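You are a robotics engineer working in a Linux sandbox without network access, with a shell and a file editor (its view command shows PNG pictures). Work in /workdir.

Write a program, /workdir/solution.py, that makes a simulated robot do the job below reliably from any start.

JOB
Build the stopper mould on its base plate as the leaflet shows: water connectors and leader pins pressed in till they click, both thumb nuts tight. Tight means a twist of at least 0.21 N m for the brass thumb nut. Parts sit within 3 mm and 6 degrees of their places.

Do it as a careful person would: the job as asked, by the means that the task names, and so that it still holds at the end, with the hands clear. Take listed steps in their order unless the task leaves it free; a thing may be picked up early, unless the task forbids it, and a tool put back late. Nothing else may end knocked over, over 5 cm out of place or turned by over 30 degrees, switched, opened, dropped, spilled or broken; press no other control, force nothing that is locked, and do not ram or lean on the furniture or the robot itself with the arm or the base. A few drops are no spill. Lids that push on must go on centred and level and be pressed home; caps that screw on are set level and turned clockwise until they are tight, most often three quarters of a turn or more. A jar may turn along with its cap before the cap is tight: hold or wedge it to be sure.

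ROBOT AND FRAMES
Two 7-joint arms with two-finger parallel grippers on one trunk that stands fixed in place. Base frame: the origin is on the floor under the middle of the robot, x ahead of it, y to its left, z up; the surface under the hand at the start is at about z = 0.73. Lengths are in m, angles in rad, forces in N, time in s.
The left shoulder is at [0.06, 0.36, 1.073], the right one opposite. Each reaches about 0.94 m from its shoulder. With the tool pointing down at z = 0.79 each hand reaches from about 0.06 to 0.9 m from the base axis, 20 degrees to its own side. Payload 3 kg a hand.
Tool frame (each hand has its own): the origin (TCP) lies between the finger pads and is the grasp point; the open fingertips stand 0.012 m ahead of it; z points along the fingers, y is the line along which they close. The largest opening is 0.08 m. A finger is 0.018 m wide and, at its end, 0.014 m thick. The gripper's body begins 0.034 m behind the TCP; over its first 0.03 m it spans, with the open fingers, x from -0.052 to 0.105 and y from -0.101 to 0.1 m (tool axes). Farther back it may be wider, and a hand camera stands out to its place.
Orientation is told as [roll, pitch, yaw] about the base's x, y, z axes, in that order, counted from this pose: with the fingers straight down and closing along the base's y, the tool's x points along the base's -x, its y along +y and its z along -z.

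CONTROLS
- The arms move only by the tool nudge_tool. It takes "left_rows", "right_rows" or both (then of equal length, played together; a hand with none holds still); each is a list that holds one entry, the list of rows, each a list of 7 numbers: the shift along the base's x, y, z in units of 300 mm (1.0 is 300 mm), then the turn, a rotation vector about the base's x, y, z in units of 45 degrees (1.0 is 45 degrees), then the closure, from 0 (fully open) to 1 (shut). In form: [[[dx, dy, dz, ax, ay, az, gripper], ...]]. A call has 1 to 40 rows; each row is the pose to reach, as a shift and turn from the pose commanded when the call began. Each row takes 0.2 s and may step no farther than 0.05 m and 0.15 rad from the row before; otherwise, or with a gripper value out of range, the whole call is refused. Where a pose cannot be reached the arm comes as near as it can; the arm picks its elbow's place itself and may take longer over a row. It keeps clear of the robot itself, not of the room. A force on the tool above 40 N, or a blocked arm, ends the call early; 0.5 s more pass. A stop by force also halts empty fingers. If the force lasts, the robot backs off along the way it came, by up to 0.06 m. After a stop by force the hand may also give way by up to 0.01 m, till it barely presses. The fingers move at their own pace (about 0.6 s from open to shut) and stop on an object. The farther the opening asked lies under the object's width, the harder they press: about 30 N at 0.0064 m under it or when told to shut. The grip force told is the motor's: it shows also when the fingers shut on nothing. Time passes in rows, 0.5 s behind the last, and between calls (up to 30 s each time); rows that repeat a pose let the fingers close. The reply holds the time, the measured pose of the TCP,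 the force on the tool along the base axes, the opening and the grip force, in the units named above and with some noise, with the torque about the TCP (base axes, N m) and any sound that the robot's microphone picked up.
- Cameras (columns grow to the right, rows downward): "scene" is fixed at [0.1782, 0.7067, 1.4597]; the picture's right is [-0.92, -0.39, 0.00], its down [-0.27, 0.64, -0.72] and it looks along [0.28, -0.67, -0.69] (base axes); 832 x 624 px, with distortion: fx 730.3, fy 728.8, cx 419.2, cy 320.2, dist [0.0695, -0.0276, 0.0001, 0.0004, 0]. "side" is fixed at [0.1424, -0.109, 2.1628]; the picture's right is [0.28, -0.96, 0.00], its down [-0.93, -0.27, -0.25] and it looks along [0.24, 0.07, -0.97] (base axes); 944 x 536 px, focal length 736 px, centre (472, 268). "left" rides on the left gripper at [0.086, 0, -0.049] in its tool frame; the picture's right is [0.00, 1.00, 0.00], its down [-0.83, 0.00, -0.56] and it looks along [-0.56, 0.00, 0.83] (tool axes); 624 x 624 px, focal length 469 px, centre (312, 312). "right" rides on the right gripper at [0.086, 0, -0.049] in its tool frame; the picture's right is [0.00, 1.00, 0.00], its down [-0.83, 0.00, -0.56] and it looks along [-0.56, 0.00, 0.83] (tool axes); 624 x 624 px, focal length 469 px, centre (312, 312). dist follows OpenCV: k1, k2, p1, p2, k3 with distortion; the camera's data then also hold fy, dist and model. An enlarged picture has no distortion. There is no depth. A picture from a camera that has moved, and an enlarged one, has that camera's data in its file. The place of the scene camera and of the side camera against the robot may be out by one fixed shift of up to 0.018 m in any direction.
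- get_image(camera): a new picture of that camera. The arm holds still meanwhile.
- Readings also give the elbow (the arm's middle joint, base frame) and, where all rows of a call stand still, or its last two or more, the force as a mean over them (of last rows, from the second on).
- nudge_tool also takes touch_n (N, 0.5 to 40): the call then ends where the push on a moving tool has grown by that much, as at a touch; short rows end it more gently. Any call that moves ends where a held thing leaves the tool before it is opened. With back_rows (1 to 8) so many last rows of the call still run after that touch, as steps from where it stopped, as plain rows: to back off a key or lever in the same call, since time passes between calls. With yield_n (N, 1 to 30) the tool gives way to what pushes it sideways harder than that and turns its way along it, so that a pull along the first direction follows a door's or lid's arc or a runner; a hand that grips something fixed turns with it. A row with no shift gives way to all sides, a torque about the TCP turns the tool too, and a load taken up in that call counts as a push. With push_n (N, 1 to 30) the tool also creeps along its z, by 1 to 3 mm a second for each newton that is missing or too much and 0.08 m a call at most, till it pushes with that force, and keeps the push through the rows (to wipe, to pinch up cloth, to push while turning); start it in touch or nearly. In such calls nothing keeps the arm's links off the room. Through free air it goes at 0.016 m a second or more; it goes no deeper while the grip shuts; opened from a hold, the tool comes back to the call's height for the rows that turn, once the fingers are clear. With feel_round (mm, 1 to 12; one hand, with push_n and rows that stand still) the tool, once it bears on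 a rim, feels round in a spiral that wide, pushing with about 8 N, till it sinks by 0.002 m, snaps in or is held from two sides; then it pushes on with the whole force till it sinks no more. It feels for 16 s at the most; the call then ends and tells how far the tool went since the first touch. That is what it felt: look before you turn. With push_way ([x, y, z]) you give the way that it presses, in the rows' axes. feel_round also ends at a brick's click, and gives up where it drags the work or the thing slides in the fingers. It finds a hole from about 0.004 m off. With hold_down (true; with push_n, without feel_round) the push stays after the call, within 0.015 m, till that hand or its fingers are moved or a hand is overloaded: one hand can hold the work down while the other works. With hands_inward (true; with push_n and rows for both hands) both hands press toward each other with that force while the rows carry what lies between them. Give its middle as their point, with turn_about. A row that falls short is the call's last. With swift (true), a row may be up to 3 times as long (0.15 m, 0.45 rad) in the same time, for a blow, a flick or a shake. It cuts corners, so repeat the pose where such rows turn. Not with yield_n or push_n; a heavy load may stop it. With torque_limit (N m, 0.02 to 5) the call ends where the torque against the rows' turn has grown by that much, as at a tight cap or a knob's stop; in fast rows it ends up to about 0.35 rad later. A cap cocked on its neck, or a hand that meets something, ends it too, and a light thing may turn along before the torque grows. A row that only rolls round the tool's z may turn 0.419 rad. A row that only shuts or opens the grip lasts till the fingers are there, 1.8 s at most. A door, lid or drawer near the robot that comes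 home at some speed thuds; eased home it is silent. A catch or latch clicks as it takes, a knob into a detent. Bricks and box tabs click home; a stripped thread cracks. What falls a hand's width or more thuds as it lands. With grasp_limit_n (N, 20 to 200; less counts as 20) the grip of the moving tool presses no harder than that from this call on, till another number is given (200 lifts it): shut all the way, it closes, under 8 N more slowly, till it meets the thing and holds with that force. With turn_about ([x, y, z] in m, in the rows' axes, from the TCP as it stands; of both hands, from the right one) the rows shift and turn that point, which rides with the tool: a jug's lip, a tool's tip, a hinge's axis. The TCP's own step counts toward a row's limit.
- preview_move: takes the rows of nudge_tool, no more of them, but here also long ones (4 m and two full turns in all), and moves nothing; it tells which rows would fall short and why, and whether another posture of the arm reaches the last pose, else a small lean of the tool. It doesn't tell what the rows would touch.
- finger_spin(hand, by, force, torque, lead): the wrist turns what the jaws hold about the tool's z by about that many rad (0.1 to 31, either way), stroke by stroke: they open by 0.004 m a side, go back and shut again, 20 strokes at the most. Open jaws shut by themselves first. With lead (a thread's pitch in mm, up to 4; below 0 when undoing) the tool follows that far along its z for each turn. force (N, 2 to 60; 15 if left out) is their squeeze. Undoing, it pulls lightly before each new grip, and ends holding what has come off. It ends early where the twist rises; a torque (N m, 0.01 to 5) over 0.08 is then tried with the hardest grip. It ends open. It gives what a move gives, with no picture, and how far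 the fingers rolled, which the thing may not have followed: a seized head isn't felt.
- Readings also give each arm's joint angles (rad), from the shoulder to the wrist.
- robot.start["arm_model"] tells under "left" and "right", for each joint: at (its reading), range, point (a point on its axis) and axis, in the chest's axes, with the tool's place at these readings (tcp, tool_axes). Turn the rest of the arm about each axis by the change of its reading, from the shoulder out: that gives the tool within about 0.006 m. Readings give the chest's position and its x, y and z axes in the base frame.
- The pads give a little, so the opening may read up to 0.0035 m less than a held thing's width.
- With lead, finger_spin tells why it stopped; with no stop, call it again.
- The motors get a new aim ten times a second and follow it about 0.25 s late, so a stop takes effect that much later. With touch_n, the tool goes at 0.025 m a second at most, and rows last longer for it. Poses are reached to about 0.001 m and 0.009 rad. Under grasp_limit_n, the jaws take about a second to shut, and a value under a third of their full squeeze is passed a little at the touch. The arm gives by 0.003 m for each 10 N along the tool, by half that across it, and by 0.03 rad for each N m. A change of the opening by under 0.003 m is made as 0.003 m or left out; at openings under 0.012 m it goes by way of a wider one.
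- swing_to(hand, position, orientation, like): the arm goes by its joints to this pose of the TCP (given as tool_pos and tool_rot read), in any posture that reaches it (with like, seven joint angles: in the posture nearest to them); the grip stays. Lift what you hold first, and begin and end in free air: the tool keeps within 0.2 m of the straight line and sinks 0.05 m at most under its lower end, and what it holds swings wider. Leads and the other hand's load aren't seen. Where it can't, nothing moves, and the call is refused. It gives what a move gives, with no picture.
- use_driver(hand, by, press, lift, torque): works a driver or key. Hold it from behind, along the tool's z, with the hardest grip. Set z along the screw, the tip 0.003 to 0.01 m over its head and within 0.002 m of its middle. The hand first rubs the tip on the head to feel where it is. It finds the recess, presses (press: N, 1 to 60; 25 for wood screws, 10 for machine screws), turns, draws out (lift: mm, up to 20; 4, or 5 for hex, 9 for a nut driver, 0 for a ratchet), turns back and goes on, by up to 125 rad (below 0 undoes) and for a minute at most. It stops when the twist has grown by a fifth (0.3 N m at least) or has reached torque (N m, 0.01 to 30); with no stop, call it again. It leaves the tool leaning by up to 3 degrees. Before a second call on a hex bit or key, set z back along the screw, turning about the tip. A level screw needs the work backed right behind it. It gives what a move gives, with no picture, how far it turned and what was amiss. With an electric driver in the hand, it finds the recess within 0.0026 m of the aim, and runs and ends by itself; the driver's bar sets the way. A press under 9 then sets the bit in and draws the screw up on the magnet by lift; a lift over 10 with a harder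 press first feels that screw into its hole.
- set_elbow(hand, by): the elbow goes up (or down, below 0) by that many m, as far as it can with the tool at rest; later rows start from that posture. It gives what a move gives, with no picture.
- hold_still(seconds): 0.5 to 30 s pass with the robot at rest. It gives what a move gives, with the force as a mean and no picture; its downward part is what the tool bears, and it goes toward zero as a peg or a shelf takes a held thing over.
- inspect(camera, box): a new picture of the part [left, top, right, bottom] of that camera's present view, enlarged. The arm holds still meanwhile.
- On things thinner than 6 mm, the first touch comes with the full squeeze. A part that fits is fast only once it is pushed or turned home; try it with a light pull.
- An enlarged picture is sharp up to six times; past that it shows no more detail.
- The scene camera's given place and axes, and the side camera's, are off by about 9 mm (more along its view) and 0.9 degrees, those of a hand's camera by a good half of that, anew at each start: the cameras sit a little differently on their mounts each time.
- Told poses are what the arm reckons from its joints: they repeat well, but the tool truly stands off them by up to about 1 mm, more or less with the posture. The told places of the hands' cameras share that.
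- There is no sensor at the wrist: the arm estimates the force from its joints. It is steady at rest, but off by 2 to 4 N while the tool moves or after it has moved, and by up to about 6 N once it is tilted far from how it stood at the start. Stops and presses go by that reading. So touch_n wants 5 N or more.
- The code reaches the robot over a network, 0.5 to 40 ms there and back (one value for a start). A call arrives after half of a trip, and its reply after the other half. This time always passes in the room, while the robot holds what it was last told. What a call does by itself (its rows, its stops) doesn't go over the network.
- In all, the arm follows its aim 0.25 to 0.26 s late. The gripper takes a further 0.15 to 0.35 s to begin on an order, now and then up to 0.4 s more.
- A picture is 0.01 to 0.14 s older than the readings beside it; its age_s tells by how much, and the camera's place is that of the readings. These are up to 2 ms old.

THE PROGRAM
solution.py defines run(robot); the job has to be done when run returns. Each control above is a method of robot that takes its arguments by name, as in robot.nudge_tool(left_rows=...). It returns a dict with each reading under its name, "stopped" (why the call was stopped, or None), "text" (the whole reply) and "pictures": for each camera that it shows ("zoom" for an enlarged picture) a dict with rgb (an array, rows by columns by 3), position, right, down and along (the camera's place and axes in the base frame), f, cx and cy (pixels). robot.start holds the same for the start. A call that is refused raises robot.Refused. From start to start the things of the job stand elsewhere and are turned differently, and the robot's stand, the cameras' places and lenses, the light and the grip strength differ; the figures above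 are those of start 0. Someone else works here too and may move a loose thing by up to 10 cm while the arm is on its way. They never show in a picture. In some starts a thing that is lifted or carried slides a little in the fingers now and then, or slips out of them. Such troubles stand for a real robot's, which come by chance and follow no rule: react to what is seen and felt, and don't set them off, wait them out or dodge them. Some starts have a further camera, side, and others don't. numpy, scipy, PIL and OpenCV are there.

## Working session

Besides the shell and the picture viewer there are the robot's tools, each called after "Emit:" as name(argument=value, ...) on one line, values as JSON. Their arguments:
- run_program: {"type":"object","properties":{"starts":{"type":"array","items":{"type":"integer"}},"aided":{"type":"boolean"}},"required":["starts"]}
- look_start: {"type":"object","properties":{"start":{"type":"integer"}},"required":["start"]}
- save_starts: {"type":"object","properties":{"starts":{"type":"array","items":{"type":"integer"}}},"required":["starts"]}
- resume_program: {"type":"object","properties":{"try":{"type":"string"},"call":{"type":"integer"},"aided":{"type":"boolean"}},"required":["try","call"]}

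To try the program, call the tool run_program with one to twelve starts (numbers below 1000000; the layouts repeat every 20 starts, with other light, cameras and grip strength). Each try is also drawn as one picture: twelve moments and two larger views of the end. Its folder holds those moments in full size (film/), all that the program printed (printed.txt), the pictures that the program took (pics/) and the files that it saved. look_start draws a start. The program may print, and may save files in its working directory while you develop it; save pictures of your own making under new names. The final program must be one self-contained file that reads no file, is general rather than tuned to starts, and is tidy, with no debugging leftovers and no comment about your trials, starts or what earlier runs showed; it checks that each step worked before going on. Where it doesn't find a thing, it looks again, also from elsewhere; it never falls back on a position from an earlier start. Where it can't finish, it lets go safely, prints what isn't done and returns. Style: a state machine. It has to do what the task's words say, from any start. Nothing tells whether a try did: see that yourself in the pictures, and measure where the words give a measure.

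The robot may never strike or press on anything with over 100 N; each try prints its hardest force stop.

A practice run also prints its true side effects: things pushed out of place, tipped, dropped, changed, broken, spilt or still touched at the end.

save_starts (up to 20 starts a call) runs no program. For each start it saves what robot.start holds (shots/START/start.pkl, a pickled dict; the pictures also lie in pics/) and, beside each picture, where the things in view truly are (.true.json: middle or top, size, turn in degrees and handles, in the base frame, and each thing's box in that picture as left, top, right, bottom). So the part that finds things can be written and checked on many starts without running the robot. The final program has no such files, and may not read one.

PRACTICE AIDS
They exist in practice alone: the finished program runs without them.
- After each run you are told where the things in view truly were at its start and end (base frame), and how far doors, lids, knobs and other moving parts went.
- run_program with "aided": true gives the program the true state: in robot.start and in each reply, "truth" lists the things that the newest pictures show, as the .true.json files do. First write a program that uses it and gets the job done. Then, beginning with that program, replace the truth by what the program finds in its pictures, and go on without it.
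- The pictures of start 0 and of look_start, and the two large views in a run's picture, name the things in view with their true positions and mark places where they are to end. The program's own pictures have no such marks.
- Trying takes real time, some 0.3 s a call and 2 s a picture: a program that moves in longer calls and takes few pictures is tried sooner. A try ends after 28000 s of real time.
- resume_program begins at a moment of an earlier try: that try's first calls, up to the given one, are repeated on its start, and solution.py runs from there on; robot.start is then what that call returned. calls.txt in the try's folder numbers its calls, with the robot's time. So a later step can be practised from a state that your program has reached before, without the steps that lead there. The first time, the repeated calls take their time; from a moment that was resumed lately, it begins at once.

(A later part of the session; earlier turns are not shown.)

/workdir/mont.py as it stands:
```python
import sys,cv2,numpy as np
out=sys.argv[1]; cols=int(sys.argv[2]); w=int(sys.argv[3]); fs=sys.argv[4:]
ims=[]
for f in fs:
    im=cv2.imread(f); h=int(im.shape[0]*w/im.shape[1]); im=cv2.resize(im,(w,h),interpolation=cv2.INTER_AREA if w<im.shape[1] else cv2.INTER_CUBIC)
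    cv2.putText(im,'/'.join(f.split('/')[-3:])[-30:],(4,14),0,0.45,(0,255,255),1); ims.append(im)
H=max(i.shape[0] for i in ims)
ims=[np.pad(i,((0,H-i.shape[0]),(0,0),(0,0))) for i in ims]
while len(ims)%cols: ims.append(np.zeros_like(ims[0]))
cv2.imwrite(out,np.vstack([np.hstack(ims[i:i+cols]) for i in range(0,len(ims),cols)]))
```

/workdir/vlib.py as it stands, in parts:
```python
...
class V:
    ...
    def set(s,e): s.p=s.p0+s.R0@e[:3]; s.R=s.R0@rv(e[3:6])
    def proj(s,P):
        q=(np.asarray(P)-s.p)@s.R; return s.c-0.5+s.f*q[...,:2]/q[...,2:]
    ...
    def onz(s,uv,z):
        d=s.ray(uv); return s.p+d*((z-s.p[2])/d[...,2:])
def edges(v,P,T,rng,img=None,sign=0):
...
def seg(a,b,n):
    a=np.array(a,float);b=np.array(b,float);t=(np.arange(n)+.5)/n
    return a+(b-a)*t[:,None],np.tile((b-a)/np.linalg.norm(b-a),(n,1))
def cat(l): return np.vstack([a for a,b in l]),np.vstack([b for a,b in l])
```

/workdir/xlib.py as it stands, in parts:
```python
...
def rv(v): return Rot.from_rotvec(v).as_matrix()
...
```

Emit:
run_program(starts=[0], aided=true)

```text
start 0: the program ran to its end; ended at 102 s after 81 calls; force stops 0; side effects: none; picture: runs/004_start0/film.png
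truly, at the start (base frame, m): black ejector plate middle [0.41, 0.214, 0.737], turned -101.0 degrees; red retainer plate middle [0.511, 0.266, 0.735], turned -90.0 degrees; silver core plate middle [0.603, 0.326, 0.739], turned 97.0 degrees; blue clamp plate middle [0.7, 0.269, 0.735], turned -94.0 degrees; ejector pin middle [0.69, -0.167, 0.779], turned -90.0 degrees; copper core middle [0.482, -0.194, 0.747], turned -138.0 degrees; ejector pin middle [0.69, -0.212, 0.779], turned -90.0 degrees; copper core middle [0.769, -0.179, 0.747], turned -7.0 degrees; ejector pin middle [0.69, -0.257, 0.779], turned -90.0 degrees; copper core middle [0.542, -0.253, 0.747], turned 136.0 degrees; yellow return spring middle [0.417, -0.396, 0.742], turned 70.0 degrees; green riser block middle [0.468, 0.401, 0.755], turned 135.0 degrees; yellow return spring middle [0.392, -0.17, 0.742], turned 40.0 degrees; green riser block middle [0.434, 0.104, 0.755], turned 79.0 degrees; black leader pin middle [0.678, 0.073, 0.738], turned 95.0 degrees; brass thumb nut middle [0.642, -0.406, 0.744], turned -106.0 degrees
truly, at the end (base frame, m): black ejector plate middle [0.41, 0.214, 0.737], turned -101.0 degrees; red retainer plate middle [0.511, 0.266, 0.735], turned -90.0 degrees; silver core plate middle [0.603, 0.326, 0.739], turned 97.0 degrees; blue clamp plate middle [0.7, 0.269, 0.735], turned -94.0 degrees; ejector pin middle [0.69, -0.167, 0.779], turned -90.0 degrees; copper core middle [0.482, -0.194, 0.747], turned -138.0 degrees; ejector pin middle [0.69, -0.212, 0.779], turned -90.0 degrees; copper core middle [0.769, -0.179, 0.747], turned -7.0 degrees; ejector pin middle [0.69, -0.257, 0.779], turned -90.0 degrees; copper core middle [0.542, -0.253, 0.747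], turned 136.0 degrees; yellow return spring middle [0.417, -0.396, 0.742], turned 70.0 degrees; green riser block middle [0.468, 0.401, 0.755], turned 135.0 degrees; yellow return spring middle [0.392, -0.17, 0.742], turned 40.0 degrees; green riser block middle [0.434, 0.104, 0.755], turned 79.0 degrees; black leader pin middle [0.678, 0.073, 0.738], turned 95.0 degrees; brass thumb nut middle [0.642, -0.406, 0.744], turned -106.0 degrees
4.1, -0.8, 0.2] T=[0.09, -0.47, 0.14] gw=0.0799 gf=0.1  
61.8 right p=[ 0.3563 -0.1944  0.8904] e=[ 1.  -0.4  0.4] w=[-2. -4. -3.] F=[1.4, 1.0, 1.4] T=[0.03, -0.06, -0.06] gw=0.0799 gf=0.2  
63.8 right p=[ 0.4349 -0.1701  0.9245] e=[ 0.  -0.1  0.7] w=[ 7. -3.  3.] F=[-3.2, -0.7, 1.0] T=[0.19, -0.45, 0.09] gw=0.0799 gf=0.0  
65.7 right p=[ 0.2957 -0.1695  0.896 ] e=[30.4  0.5  6. ] w=[ -2. 173.  -3.] F=[0.1, 0.1, 0.9] T=[-0.01, 0.01, -0.04] gw=0.0799 gf=0.0  {'right hand out of reach, approached as far as the arm can': "row 6 (row 6: the arm would meet the robot's body; short by 0.006 m and 0.035 rad)"}
69.4 right p=[ 0.6852 -0.4068  0.9262] e=[ 0.3 -0.8  0.4] w=[ 6.  2. -1.] F=[-1.4, 0.2, -0.5] T=[0.12, -0.12, 0.25] gw=0.0799 gf=0.1  
71.4 right p=[ 0.5155 -0.4076  0.891 ] e=[ 0.2 -1.6  1. ] w=[0. 1. 0.] F=[0.6, -1.3, 1.0] T=[0.35, -0.11, 0.04] gw=0.0799 gf=0.0  
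73.9 right p=[ 0.7189 -0.225   0.9481] e=[-14.  -13.   -3.7] w=[  6. -61.   1.] F=[-1.2, -1.4, -0.1] T=[0.27, -0.27, -0.05] gw=0.0799 gf=0.1  {'right hand out of reach, approached as far as the arm can': 'row 8 (row 8: joint 1 at its end (1 is at the shoulder); short by 0.019 m and 0.07 rad)'}
76.1 right p=[ 0.5636 -0.2121  0.908 ] e=[ 0.3 -0.1  0.8] w=[-3. -0. -3.] F=[1.8, 1.2, 0.0] T=[-0.07, 0.2, -0.02] gw=0.0799 gf=0.1  
78.9 right p=[ 0.6531 -0.2162  0.9273] e=[ 0.2 -1.2  0.5] w=[ 2. -1.  1.] F=[-1.6, -1.6, -0.8] T=[0.06, -0.08, 0.01] gw=0.0799 gf=0.0  
81.6 right p=[ 0.4839 -0.215   0.8902] e=[0.6 0.  0.2] w=[-2. -2. -6.] F=[-0.6, 1.2, 2.7] T=[0.08, 0.04, 0.02] gw=0.0799 gf=0.2  
83.1 right p=[ 0.5204 -0.1194  1.0005] e=[0.4 0.6 0.5] w=[-5.  5. -2.] F=[-1.3, 0.1, 0.6] T=[0.05, -0.18, 0.13] gw=0.0799 gf=0.0  
86.8 left p=[0.4997 0.3509 1.0504] e=[-0.3  0.9  0.4] w=[ 2.  5. -2.] F=[-0.8, -0.1, -1.5] T=[0.05, -0.03, 0.0] gw=0.0799 gf=0.0  
88.7 left p=[0.5195 0.2113 1.0936] e=[-0.5 -0.5  1.4] w=[ 3. -1. -4.] F=[-2.1, 2.9, -2.1] T=[-0.4, -0.06, 0.22] gw=0.0799 gf=0.1  
90.1 right p=[ 0.5207 -0.1196  1.0003] e=[0.7 0.4 0.3] w=[-3.  3. -4.] F=[-1.8, 1.2, 0.8] T=[-0.06, -0.3, 0.07] gw=0.0799 gf=0.1  
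93.7 right p=[ 0.5208 -0.1204  0.9999] e=[ 0.8 -0.4 -0.1] w=[ 0. -2.  0.] F=[0.5, -1.2, 0.6] T=[0.13, -0.09, -0.06] gw=0.0799 gf=0.1  
95.8 right p=[ 0.5207 -0.1204  0.9999] e=[ 0.7 -0.4 -0.1] w=[ 0. -2.  0.] F=[0.5, -1.2, 0.7] T=[0.14, -0.08, -0.08] gw=0.0164 gf=0.1  
101.6 right p=[ 0.5205 -0.1202  1.0001] e=[ 0.5 -0.2  0.1] w=[ 5.  1. -0.] F=[-0.8, 0.9, 0.5] T=[-0.14, -0.14, 0.08] gw=0.0164 gf=0.2
```

```bash
cd /workdir; cat > t.py <<'E'
from vlib import *
L=pickle.load(open('runs/004_start0/log.pkl','rb'))
print([(i,c['tag']) for i,c in enumerate(L)])
def sheet(name,ids,cols,w):
    ims=[cv2.resize(L[i]['rgb'][::-1,::-1,::-1],(w,w),interpolation=cv2.INTER_AREA).copy() for i in ids]
    for i,im in zip(ids,ims): cv2.putText(im,str(i),(3,15),0,0.5,(0,255,255),1)
    while len(ims)%cols: ims.append(ims[0]*0)
    cv2.imwrite(name,np.vstack([np.hstack(ims[i:i+cols]) for i in range(0,len(ims),cols)]))
sheet('v/m1.png',[4,5,6,7,8,9,10,11,12,13,14,15,16,17,18,19],4,450)
sheet('v/m2.png',[20,21,22,23,24,25,26,27,28,29,30,31,32,33,35,37,39,41],5,380)
E
python3 t.py
```

```text
[(0, 'cal'), (1, 'cal'), (2, 'cal'), (3, 'cal'), (4, 'black'), (5, 'black'), (6, 'red'), (7, 'red'), (8, 'silver'), (9, 'silver'), (10, 'silver'), (11, 'blue'), (12, 'blue'), (13, 'riser'), (14, 'riser'), (15, 'leader'), (16, 'conn'), (17, 'rodL'), (18, 'rodL'), (19, 'rodtop'), (20, 'port'), (21, 'port'), (22, 'core'), (23, 'core'), (24, 'spring'), (25, 'spring'), (26, 'nut'), (27, 'nut'), (28, 'pins'), (29, 'pins'), (30, 'pinfoot'), (31, 'pintop'), (32, 'rack'), (33, 'rack'), (34, 'hand'), (35, 'hand'), (36, 'hand'), (37, 'hand'), (38, 'hand'), (39, 'hand'), (40, 'hand'), (41, 'hand')]
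```

View /workdir/v/m1.png

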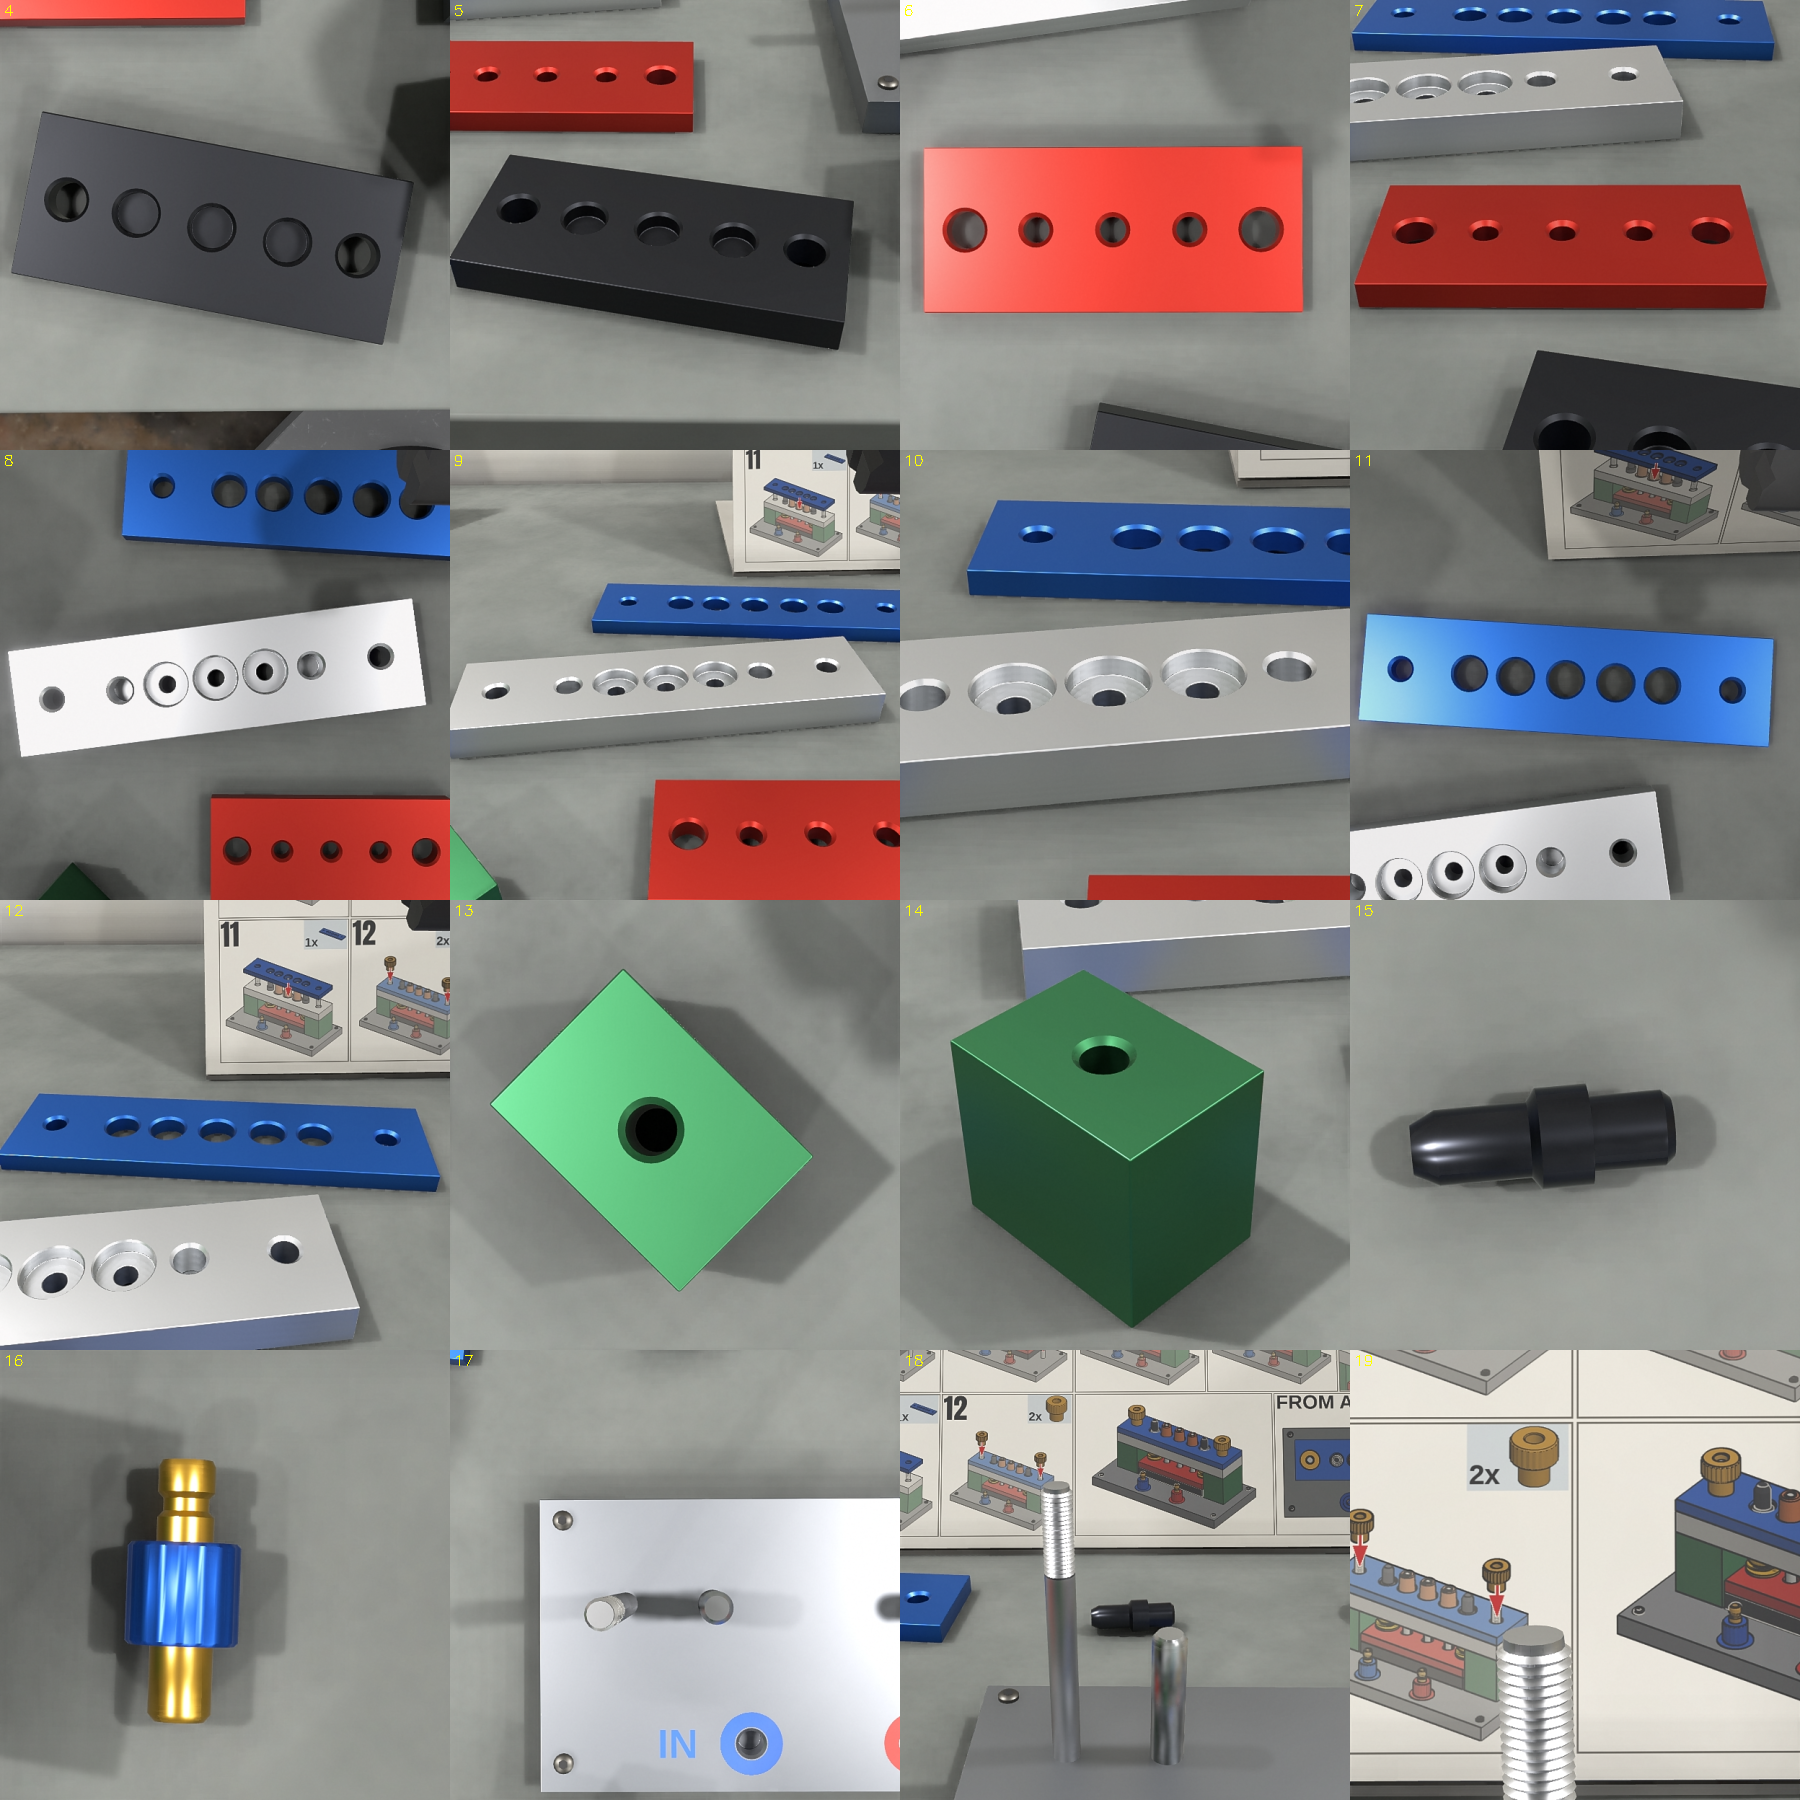

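View /workdir/v/m2.png

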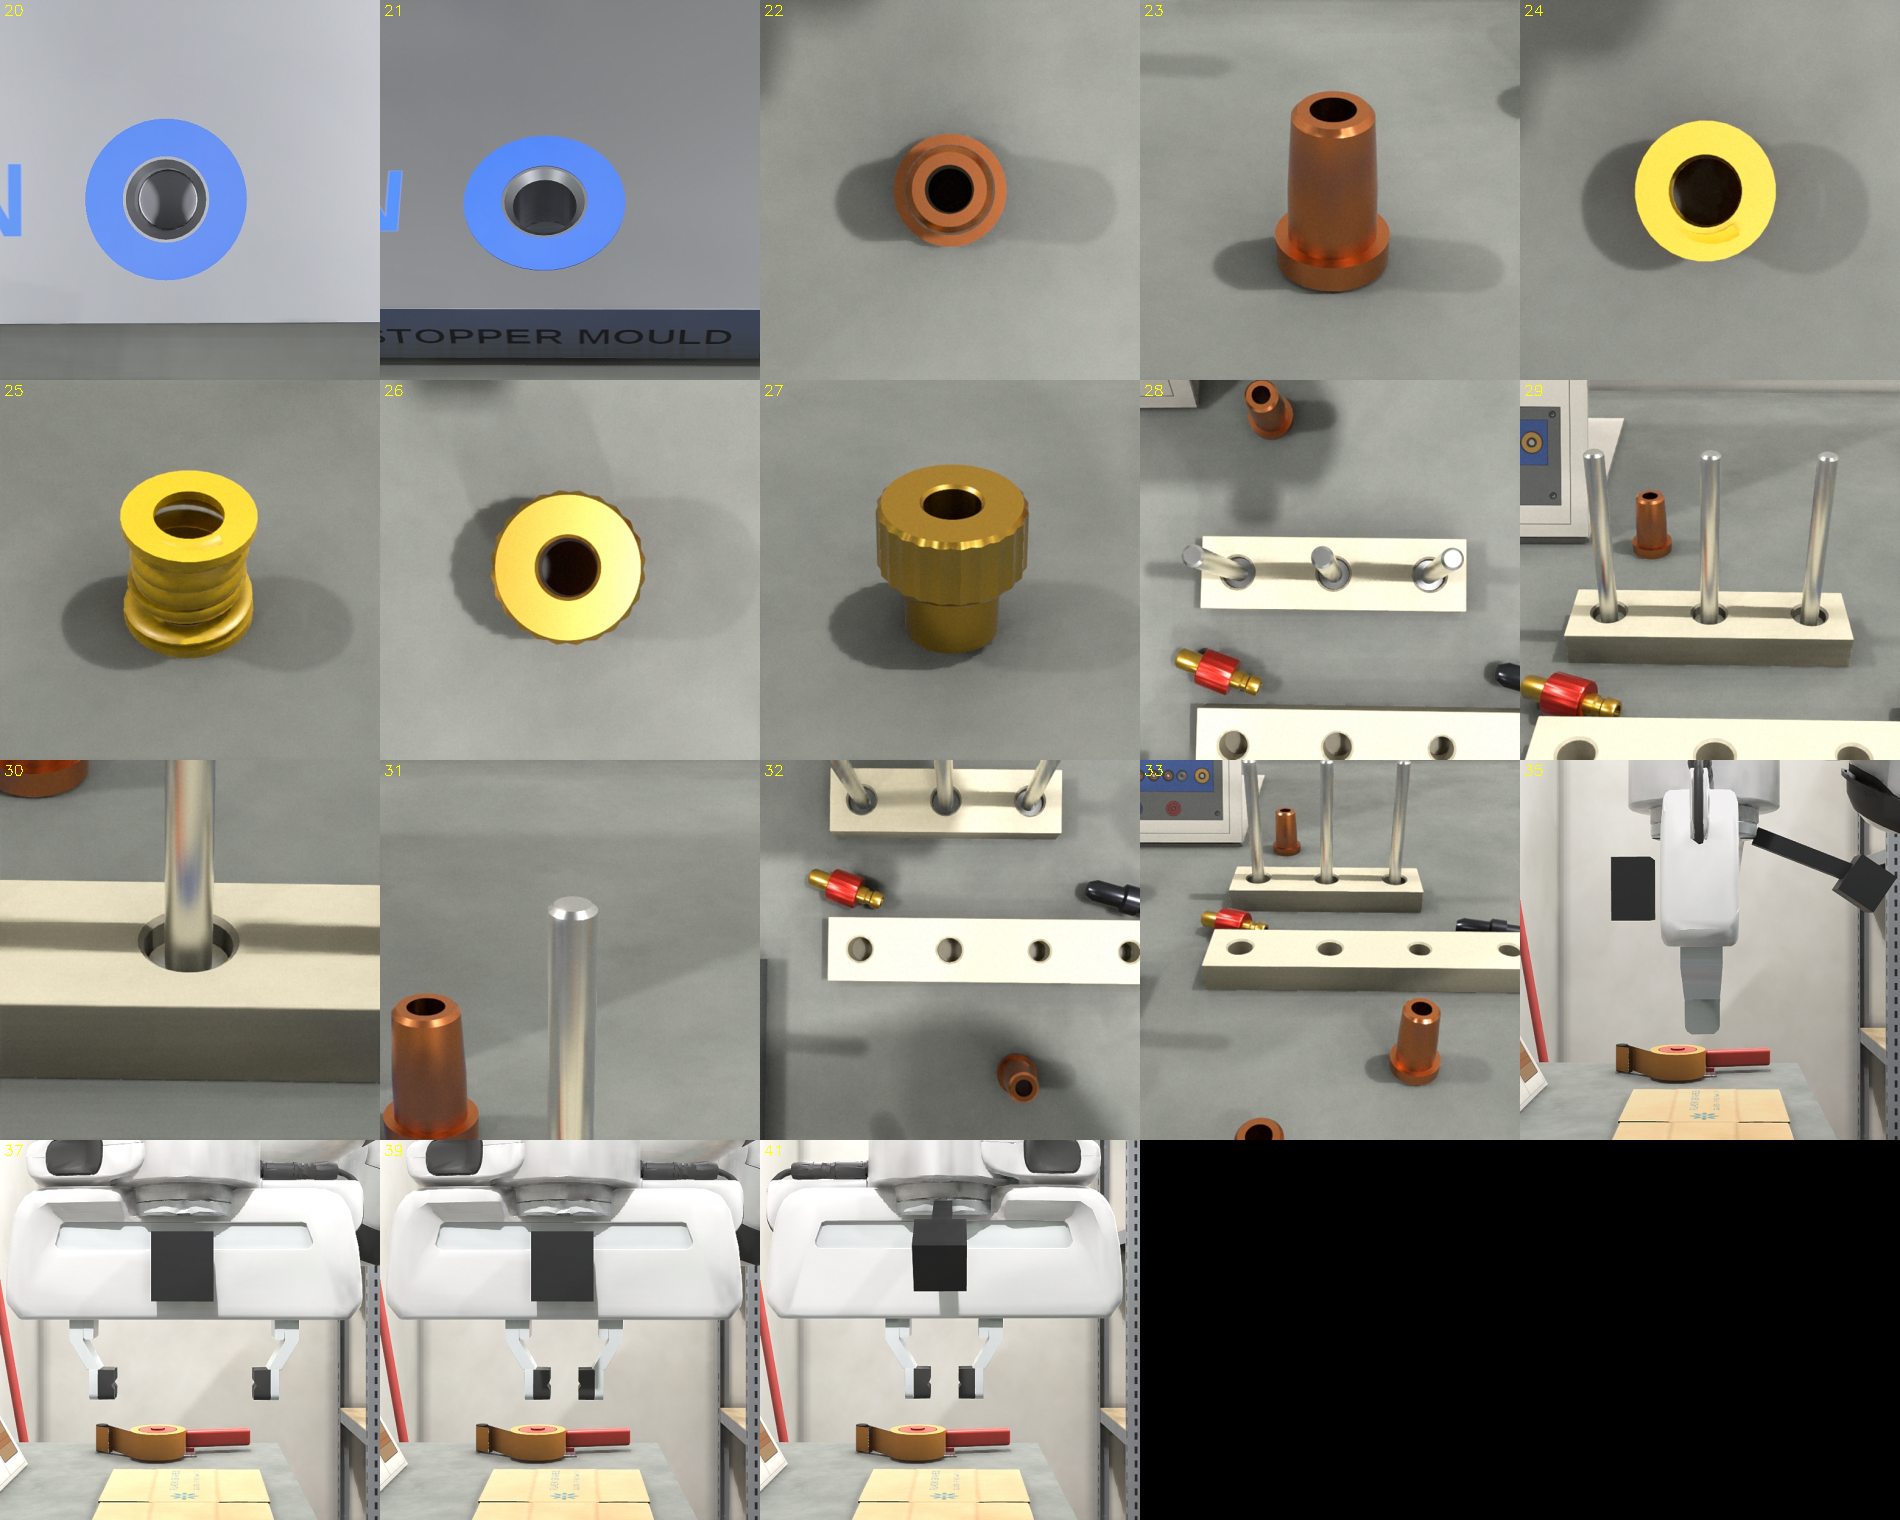

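```bash
cd /workdir; cat > rect.py <<'E'
from vlib import *
def rect(v,O,U,W,ur,wr,s,grid=5):
    """metric picture of the plane O+uU+wW (mm ranges), w up"""
    u=np.arange(ur[0],ur[1],1/s); w=np.arange(wr[1],wr[0],-1/s)
    P=np.array(O)+u[None,:,None]*np.array(U)*1e-3+w[:,None,None]*np.array(W)*1e-3
    q=v.proj(P).astype(np.float32); im=cv2.remap(v.rgb,q[...,0],q[...,1],cv2.INTER_CUBIC)[...,::-1].copy()
    im=(255*(im/255.)**0.7).astype(np.uint8); o=im.copy()
    for a in range(int(np.ceil(ur[0]/grid))*grid,int(ur[1]),grid):
        x=int(round((a-ur[0])*s)); cv2.line(o,(x,0),(x,im.shape[0]),(255,255,0) if a%(2*grid) else (255,0,255),1)
    for a in range(int(np.ceil(wr[0]/grid))*grid,int(wr[1]),grid):
        y=int(round((wr[1]-a)*s)); cv2.line(o,(0,y),(im.shape[1],y),(255,255,0) if a%(2*grid) else (255,0,255),1)
    im=cv2.addWeighted(im,0.65,o,0.35,0)
    for a in range(int(np.ceil(ur[0]/grid/2))*grid*2,int(ur[1]),grid*2): cv2.putText(im,str(a),(int((a-ur[0])*s)-8,12),0,0.4,(0,0,255),1)
    for a in range(int(np.ceil(wr[0]/grid/2))*grid*2,int(wr[1]),grid*2): cv2.putText(im,str(a),(1,int((wr[1]-a)*s)+4),0,0.4,(0,0,255),1)
    return im
def hcat(l):
    H=max(i.shape[0] for i in l); return np.hstack([np.pad(i,((0,H-i.shape[0]),(0,4),(0,0))) for i in l])
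def vcat(l):
    W=max(i.shape[1] for i in l); return np.vstack([np.pad(i,((0,4),(0,W-i.shape[1]),(0,0))) for i in l])
E
cat > t.py <<'E'
from rect import *
x=np.load('cal.npy'); C=pickle.load(open('runs/004_start0/log.pkl','rb')); L=[V(c) for c in C]
for v in L: v.set(x[:6] if v.hand=='left' else x[6:12])
def pix(i,uv,w,z): return L[i].onz(623-np.array(uv)*624/w,z)
a=pix(15,(1410-1350,1149-900),450,.738); b=pix(15,(1676-1350,1126-900),450,.738); U=(a-b)/np.linalg.norm(a-b); print(np.linalg.norm(a-b))
i1=rect(L[15],b,np.cross(U,[0,0,1]),U,(-14,14),(-4,46),12)
a=pix(16,(187,1460-1350),450,.739); b=pix(16,(180,1722-1350),450,.739); U=(a-b)/np.linalg.norm(a-b); print(np.linalg.norm(a-b))
i2=rect(L[16],b,np.cross(U,[0,0,1]),U,(-14,14),(-4,46),12)
ims=[i1,i2]
for i,P in ((23,[0.482,-0.194,0.73]),(25,[0.392,-0.17,0.73]),(27,[0.642,-0.406,0.73])):
    print(L[i].R[:,2]); ims.append(rect(L[i],P,[0,-1,0],[0,0,1],(-17,17),(-10,40),12))
R,p=C[35]['other']; h1=rect(L[35],p,R[:,0],-R[:,2],(-70,115),(-20,130),4,10)
R,p=C[39]['other']; h2=rect(L[39],p,R[:,1],-R[:,2],(-110,110),(-20,130),4,10)
h3=rect(L[39],p,R[:,1],-R[:,2],(0,40),(-20,40),10,5)
cv2.imwrite('v/m1.png',vcat([hcat(ims),hcat([h1,h2,h3])]))
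# plates: radial edge profiles
def fit(v,P,T,x0,f,rng=(12,6,3,3)):
    x=np.array(x0,float)
    for r in rng:
        q,n,ok=edges(v,*f(x),r); x=least_squares(lambda x:((v.proj(f(x)[0])-q)*n).sum(1)[ok],x,loss='cauchy',f_scale=.7,x_scale='jac').x
    return x
ims=[]
for i,c,yaw,hl in ((4,[0.41,0.214,0.744],-101,.064),(6,[0.511,0.266,0.74],-90,.064),(8,[0.603,0.326,0.748],97,.106),(11,[0.7,0.269,0.74],-94,.106)):
    def f(x):
        P,T=cat([seg([-hl,-.028,0],[hl,-.028,0],40),seg([-hl,.028,0],[hl,.028,0],40),seg([hl,-.028,0],[hl,.028,0],20),seg([-hl,-.028,0],[-hl,.028,0],20)])
        R=rv([0,0,x[3]]); return P@R.T+x[:3],T@R.T
    y=fit(L[i],0,0,np.r_[c,np.radians(yaw)],f); print(y[:3]-c,np.degrees(y[3]))
    R=rv([0,0,y[3]]); ims.append(rect(L[i],y[:3],R[:,0],R[:,1],(-15,110),(-14,14),10))
ims.append(hcat([rect(L[18],[0.57,0.0107,0.746],[0,1,0],[0,0,1],(40,100),(-10,120),4),rect(L[29],[0.69,-0.212,0.73],[0,1,0],[0,0,1],(-70,70),(-10,110),4),rect(L[20],[0.5023,0.0448,0.746],[0,1,0],[1,0,0],(-16,16),(-16,16),12)]))
cv2.imwrite('v/m2.png',vcat(ims))
E
python3 t.py
```

```text
0.042059415364063796
0.04118932884163625
[ 0.8359   0.00175 -0.54887]
[ 0.72666  0.00227 -0.687  ]
[ 0.83359  0.00583 -0.55236]
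[-0.00026 -0.00006 -0.0011 ] -101.9400385974735
[-0.00108 -0.00079 -0.00186] -90.82897783593157
[-0.0008  -0.00024 -0.00174] 96.57711073848542
[-0.0013  -0.00018 -0.00164] -94.79338874432575
```

View /workdir/v/m1.png

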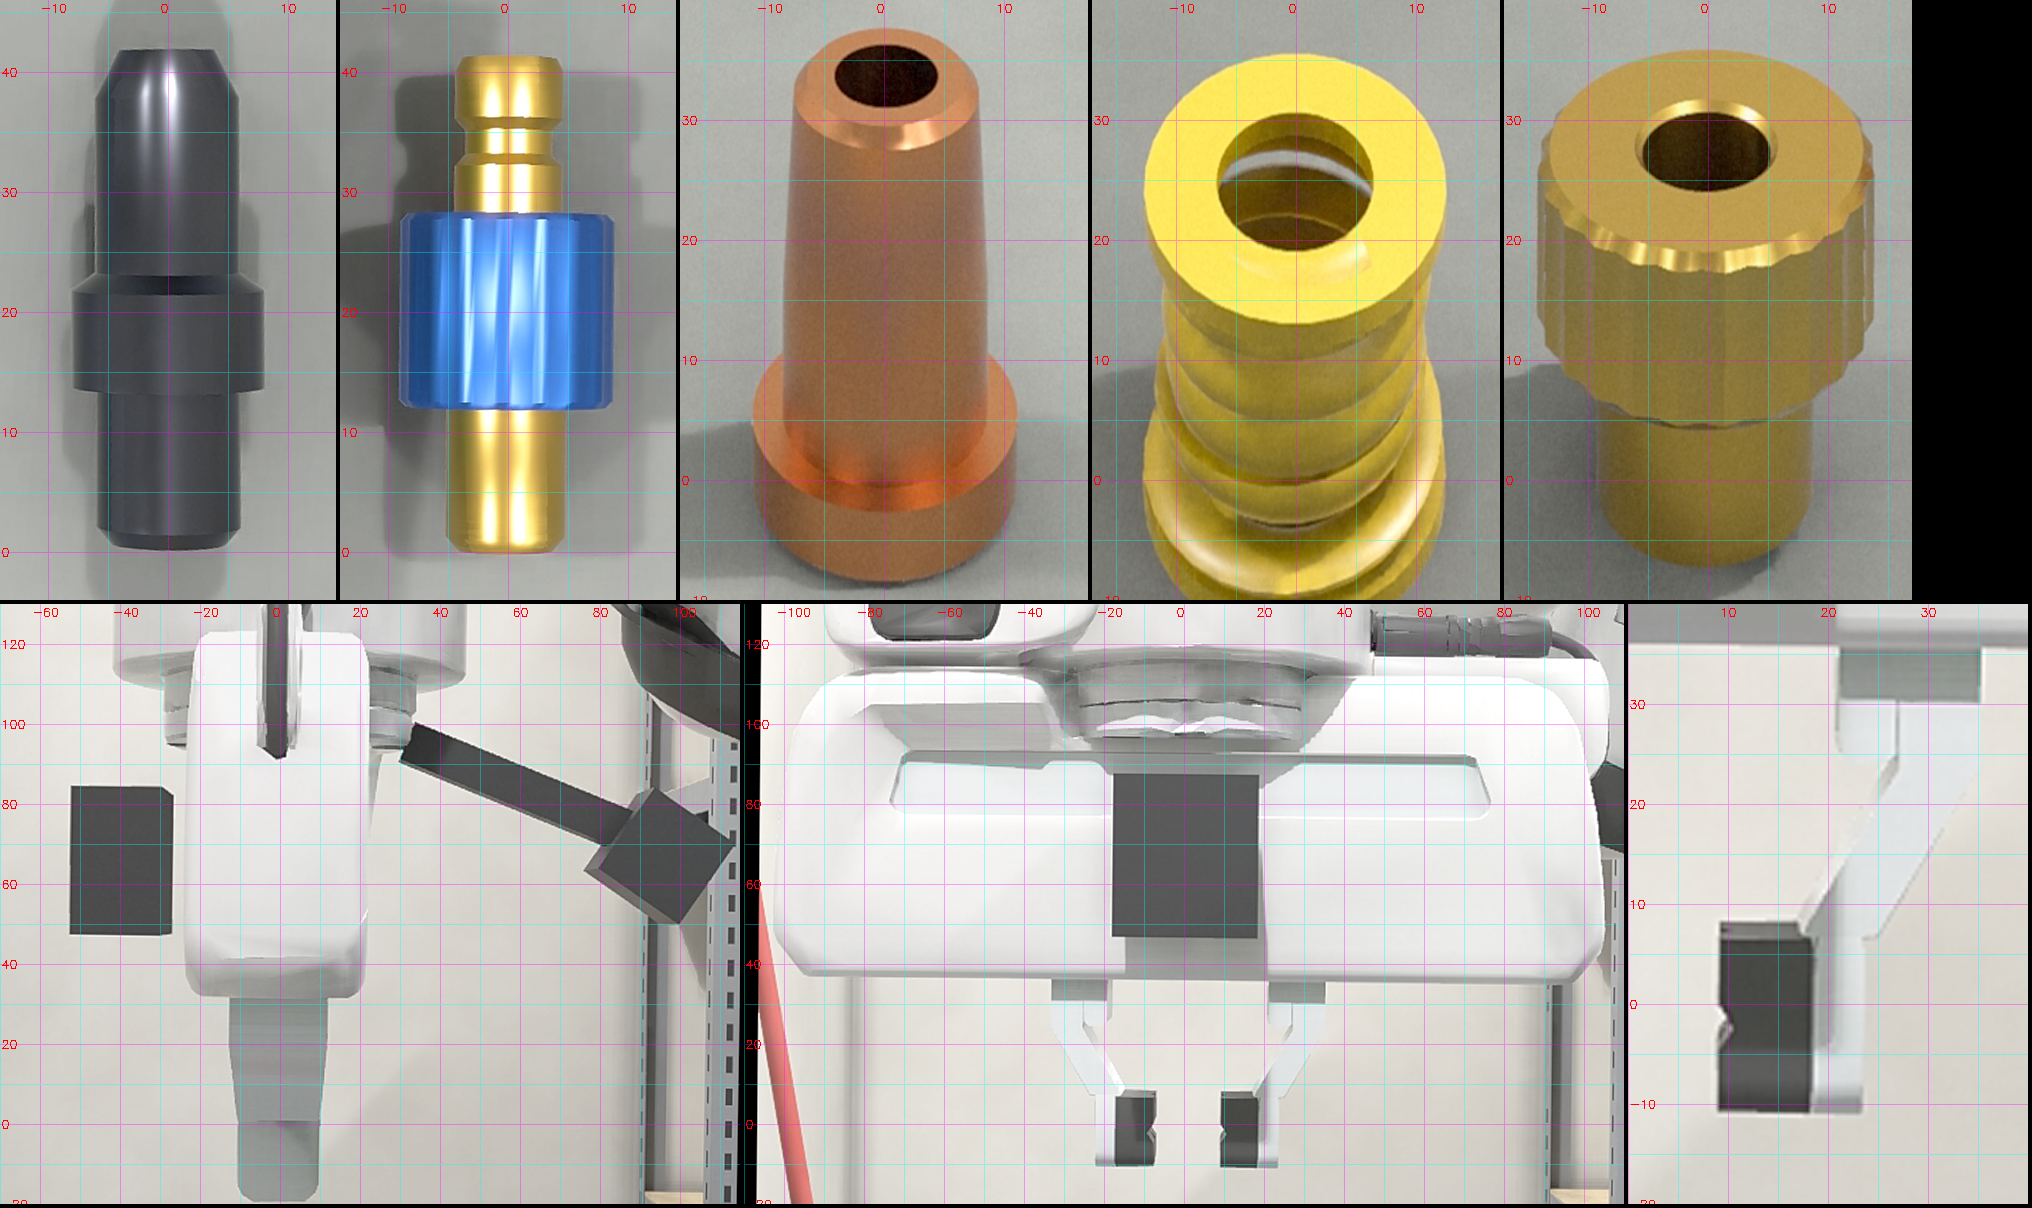

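View /workdir/v/m2.png

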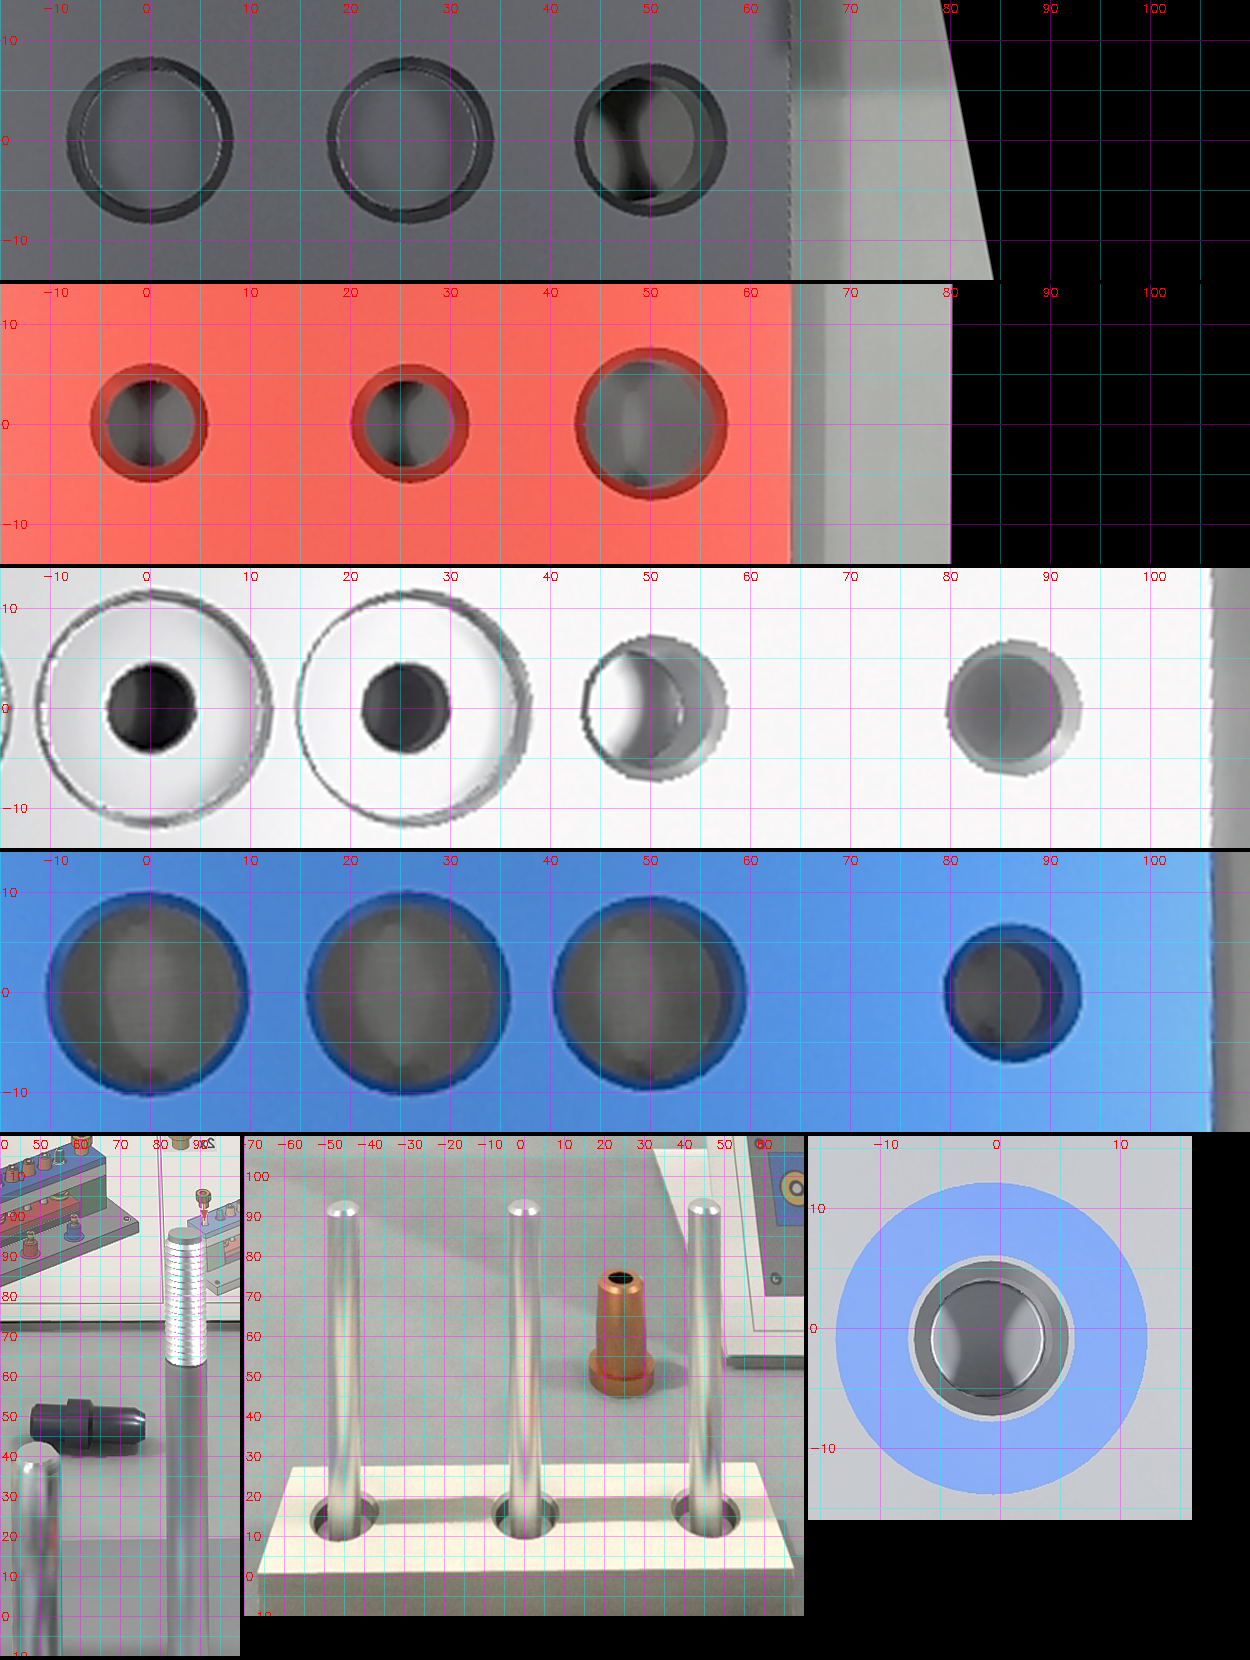

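```bash
cd /workdir
cat > t.py <<'E'
from rect import *
x=np.load('cal.npy'); C=pickle.load(open('runs/004_start0/log.pkl','rb')); L=[V(c) for c in C]; M=[V(c) for c in pickle.load(open('runs/003_start0/log.pkl','rb'))]
for v in L+M: v.set(x[:6] if v.hand=='left' else x[6:12])
def tri(obs):
    A=np.zeros((3,3));b=np.zeros(3)
    for v,uv in obs:
        d=v.ray(uv);d/=np.linalg.norm(d);Q=np.eye(3)-np.outer(d,d);A+=Q;b+=Q@v.p
    return np.linalg.solve(A,b)
def px(i,uv,w): return L[i],623.5-(np.array(uv)+.5)*624/w
O=x[12:15]
print('rod',tri([px(17,(599-450,1615-1350),450),px(18,(1057-900,1486-1350),450)])-O)
print('guide',tri([px(17,(716-450,1608-1350),450),px(18,(1171-900,1633-1350),450)])-O)
print('rack',tri([px(28,(1201-1140,537-380),380),px(29,(1575-1520,590-380),380)]),tri([px(28,(1201-1140,608-380),380),px(29,(1565-1520,636-380),380)]),tri([px(28,(1466-1140,611-380),380),px(29,(1853-1520,640-380),380)]))
print('rack2',tri([px(32,(828-760,917-760),380),px(33,(1213-1140,929-760),380)]),tri([px(32,(828-760,979-760),380),px(33,(1202-1140,965-760),380)]))
# mosaic at z
def ortho(vs,z,xr,yr,s):
    X,Y=np.meshgrid(np.arange(xr[1],xr[0],-s),np.arange(yr[1],yr[0],-s),indexing='ij'); P=np.stack([X,Y,X*0+z],-1); o=[]
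    for v in vs:
        q=v.proj(P).astype(np.float32); o.append(cv2.remap(v.rgb,q[...,0],q[...,1],cv2.INTER_LINEAR)[...,::-1])
    return o
ims=[rect(L[32],[0.61,-0.212,0.746],[0,-1,0],[1,0,0],(-100,110),(-30,110),4,5)]
cv2.imwrite('v/m1.png',hcat(ims))
for s in (0,):
    d=pickle.load(open(f'shots/{s}/start.pkl','rb'))['pictures']
    a=V(d['side']); b=V(d['scene'])
    for n,p,q in (('bl',(378,101),(135,403)),('br',(586,157),(289,235))): print(n,a.onz(p,0.73))
L2=pickle.load(open('runs/003_start0/log.pkl','rb'))
import json
def J(f):
    c=json.load(open(f+'.json')); c['rgb']=cv2.imread(f+'.png')[...,::-1]; v=V(c); v.set(x[:6]); return v
a=J('runs/002_start0/pics/005_left'); b=J('shots/0/pics/000_left')
print('leaflet bottom',a.onz([120,283],.73),a.onz([499,279],.73))
sc=V(d['side']); print('top', tri([(a,(514,566)),(sc,(372,0))]))
for k,(p,q) in enumerate([((426,368),(376,436)),((499,535),(0,0))]):
    pass
print(tri([(a,(426,449)),(b,(383,534))]), tri([(a,(423,366)),(b,(376,437))]))
E
python3 t.py
```

```text
rod [0.05729 0.08553 0.09968]
guide [0.05684 0.04938 0.04775]
rack [ 0.70683 -0.14879  0.74577] [ 0.6734  -0.15001  0.74549] [ 0.67271 -0.27382  0.7448 ]
rack2 [ 0.62713 -0.14933  0.7463 ] [ 0.59397 -0.14969  0.74577]
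bl [0.79195 0.28504 0.73   ]
br [ 0.78985 -0.17182  0.73   ]
leaflet bottom [ 0.77656 -0.14307  0.73   ] [0.7744 0.2824 0.73  ]
top [0.85576 0.26775 1.00643]
[0.86261 0.18877 0.89429] [0.80611 0.1859  0.82411]
```

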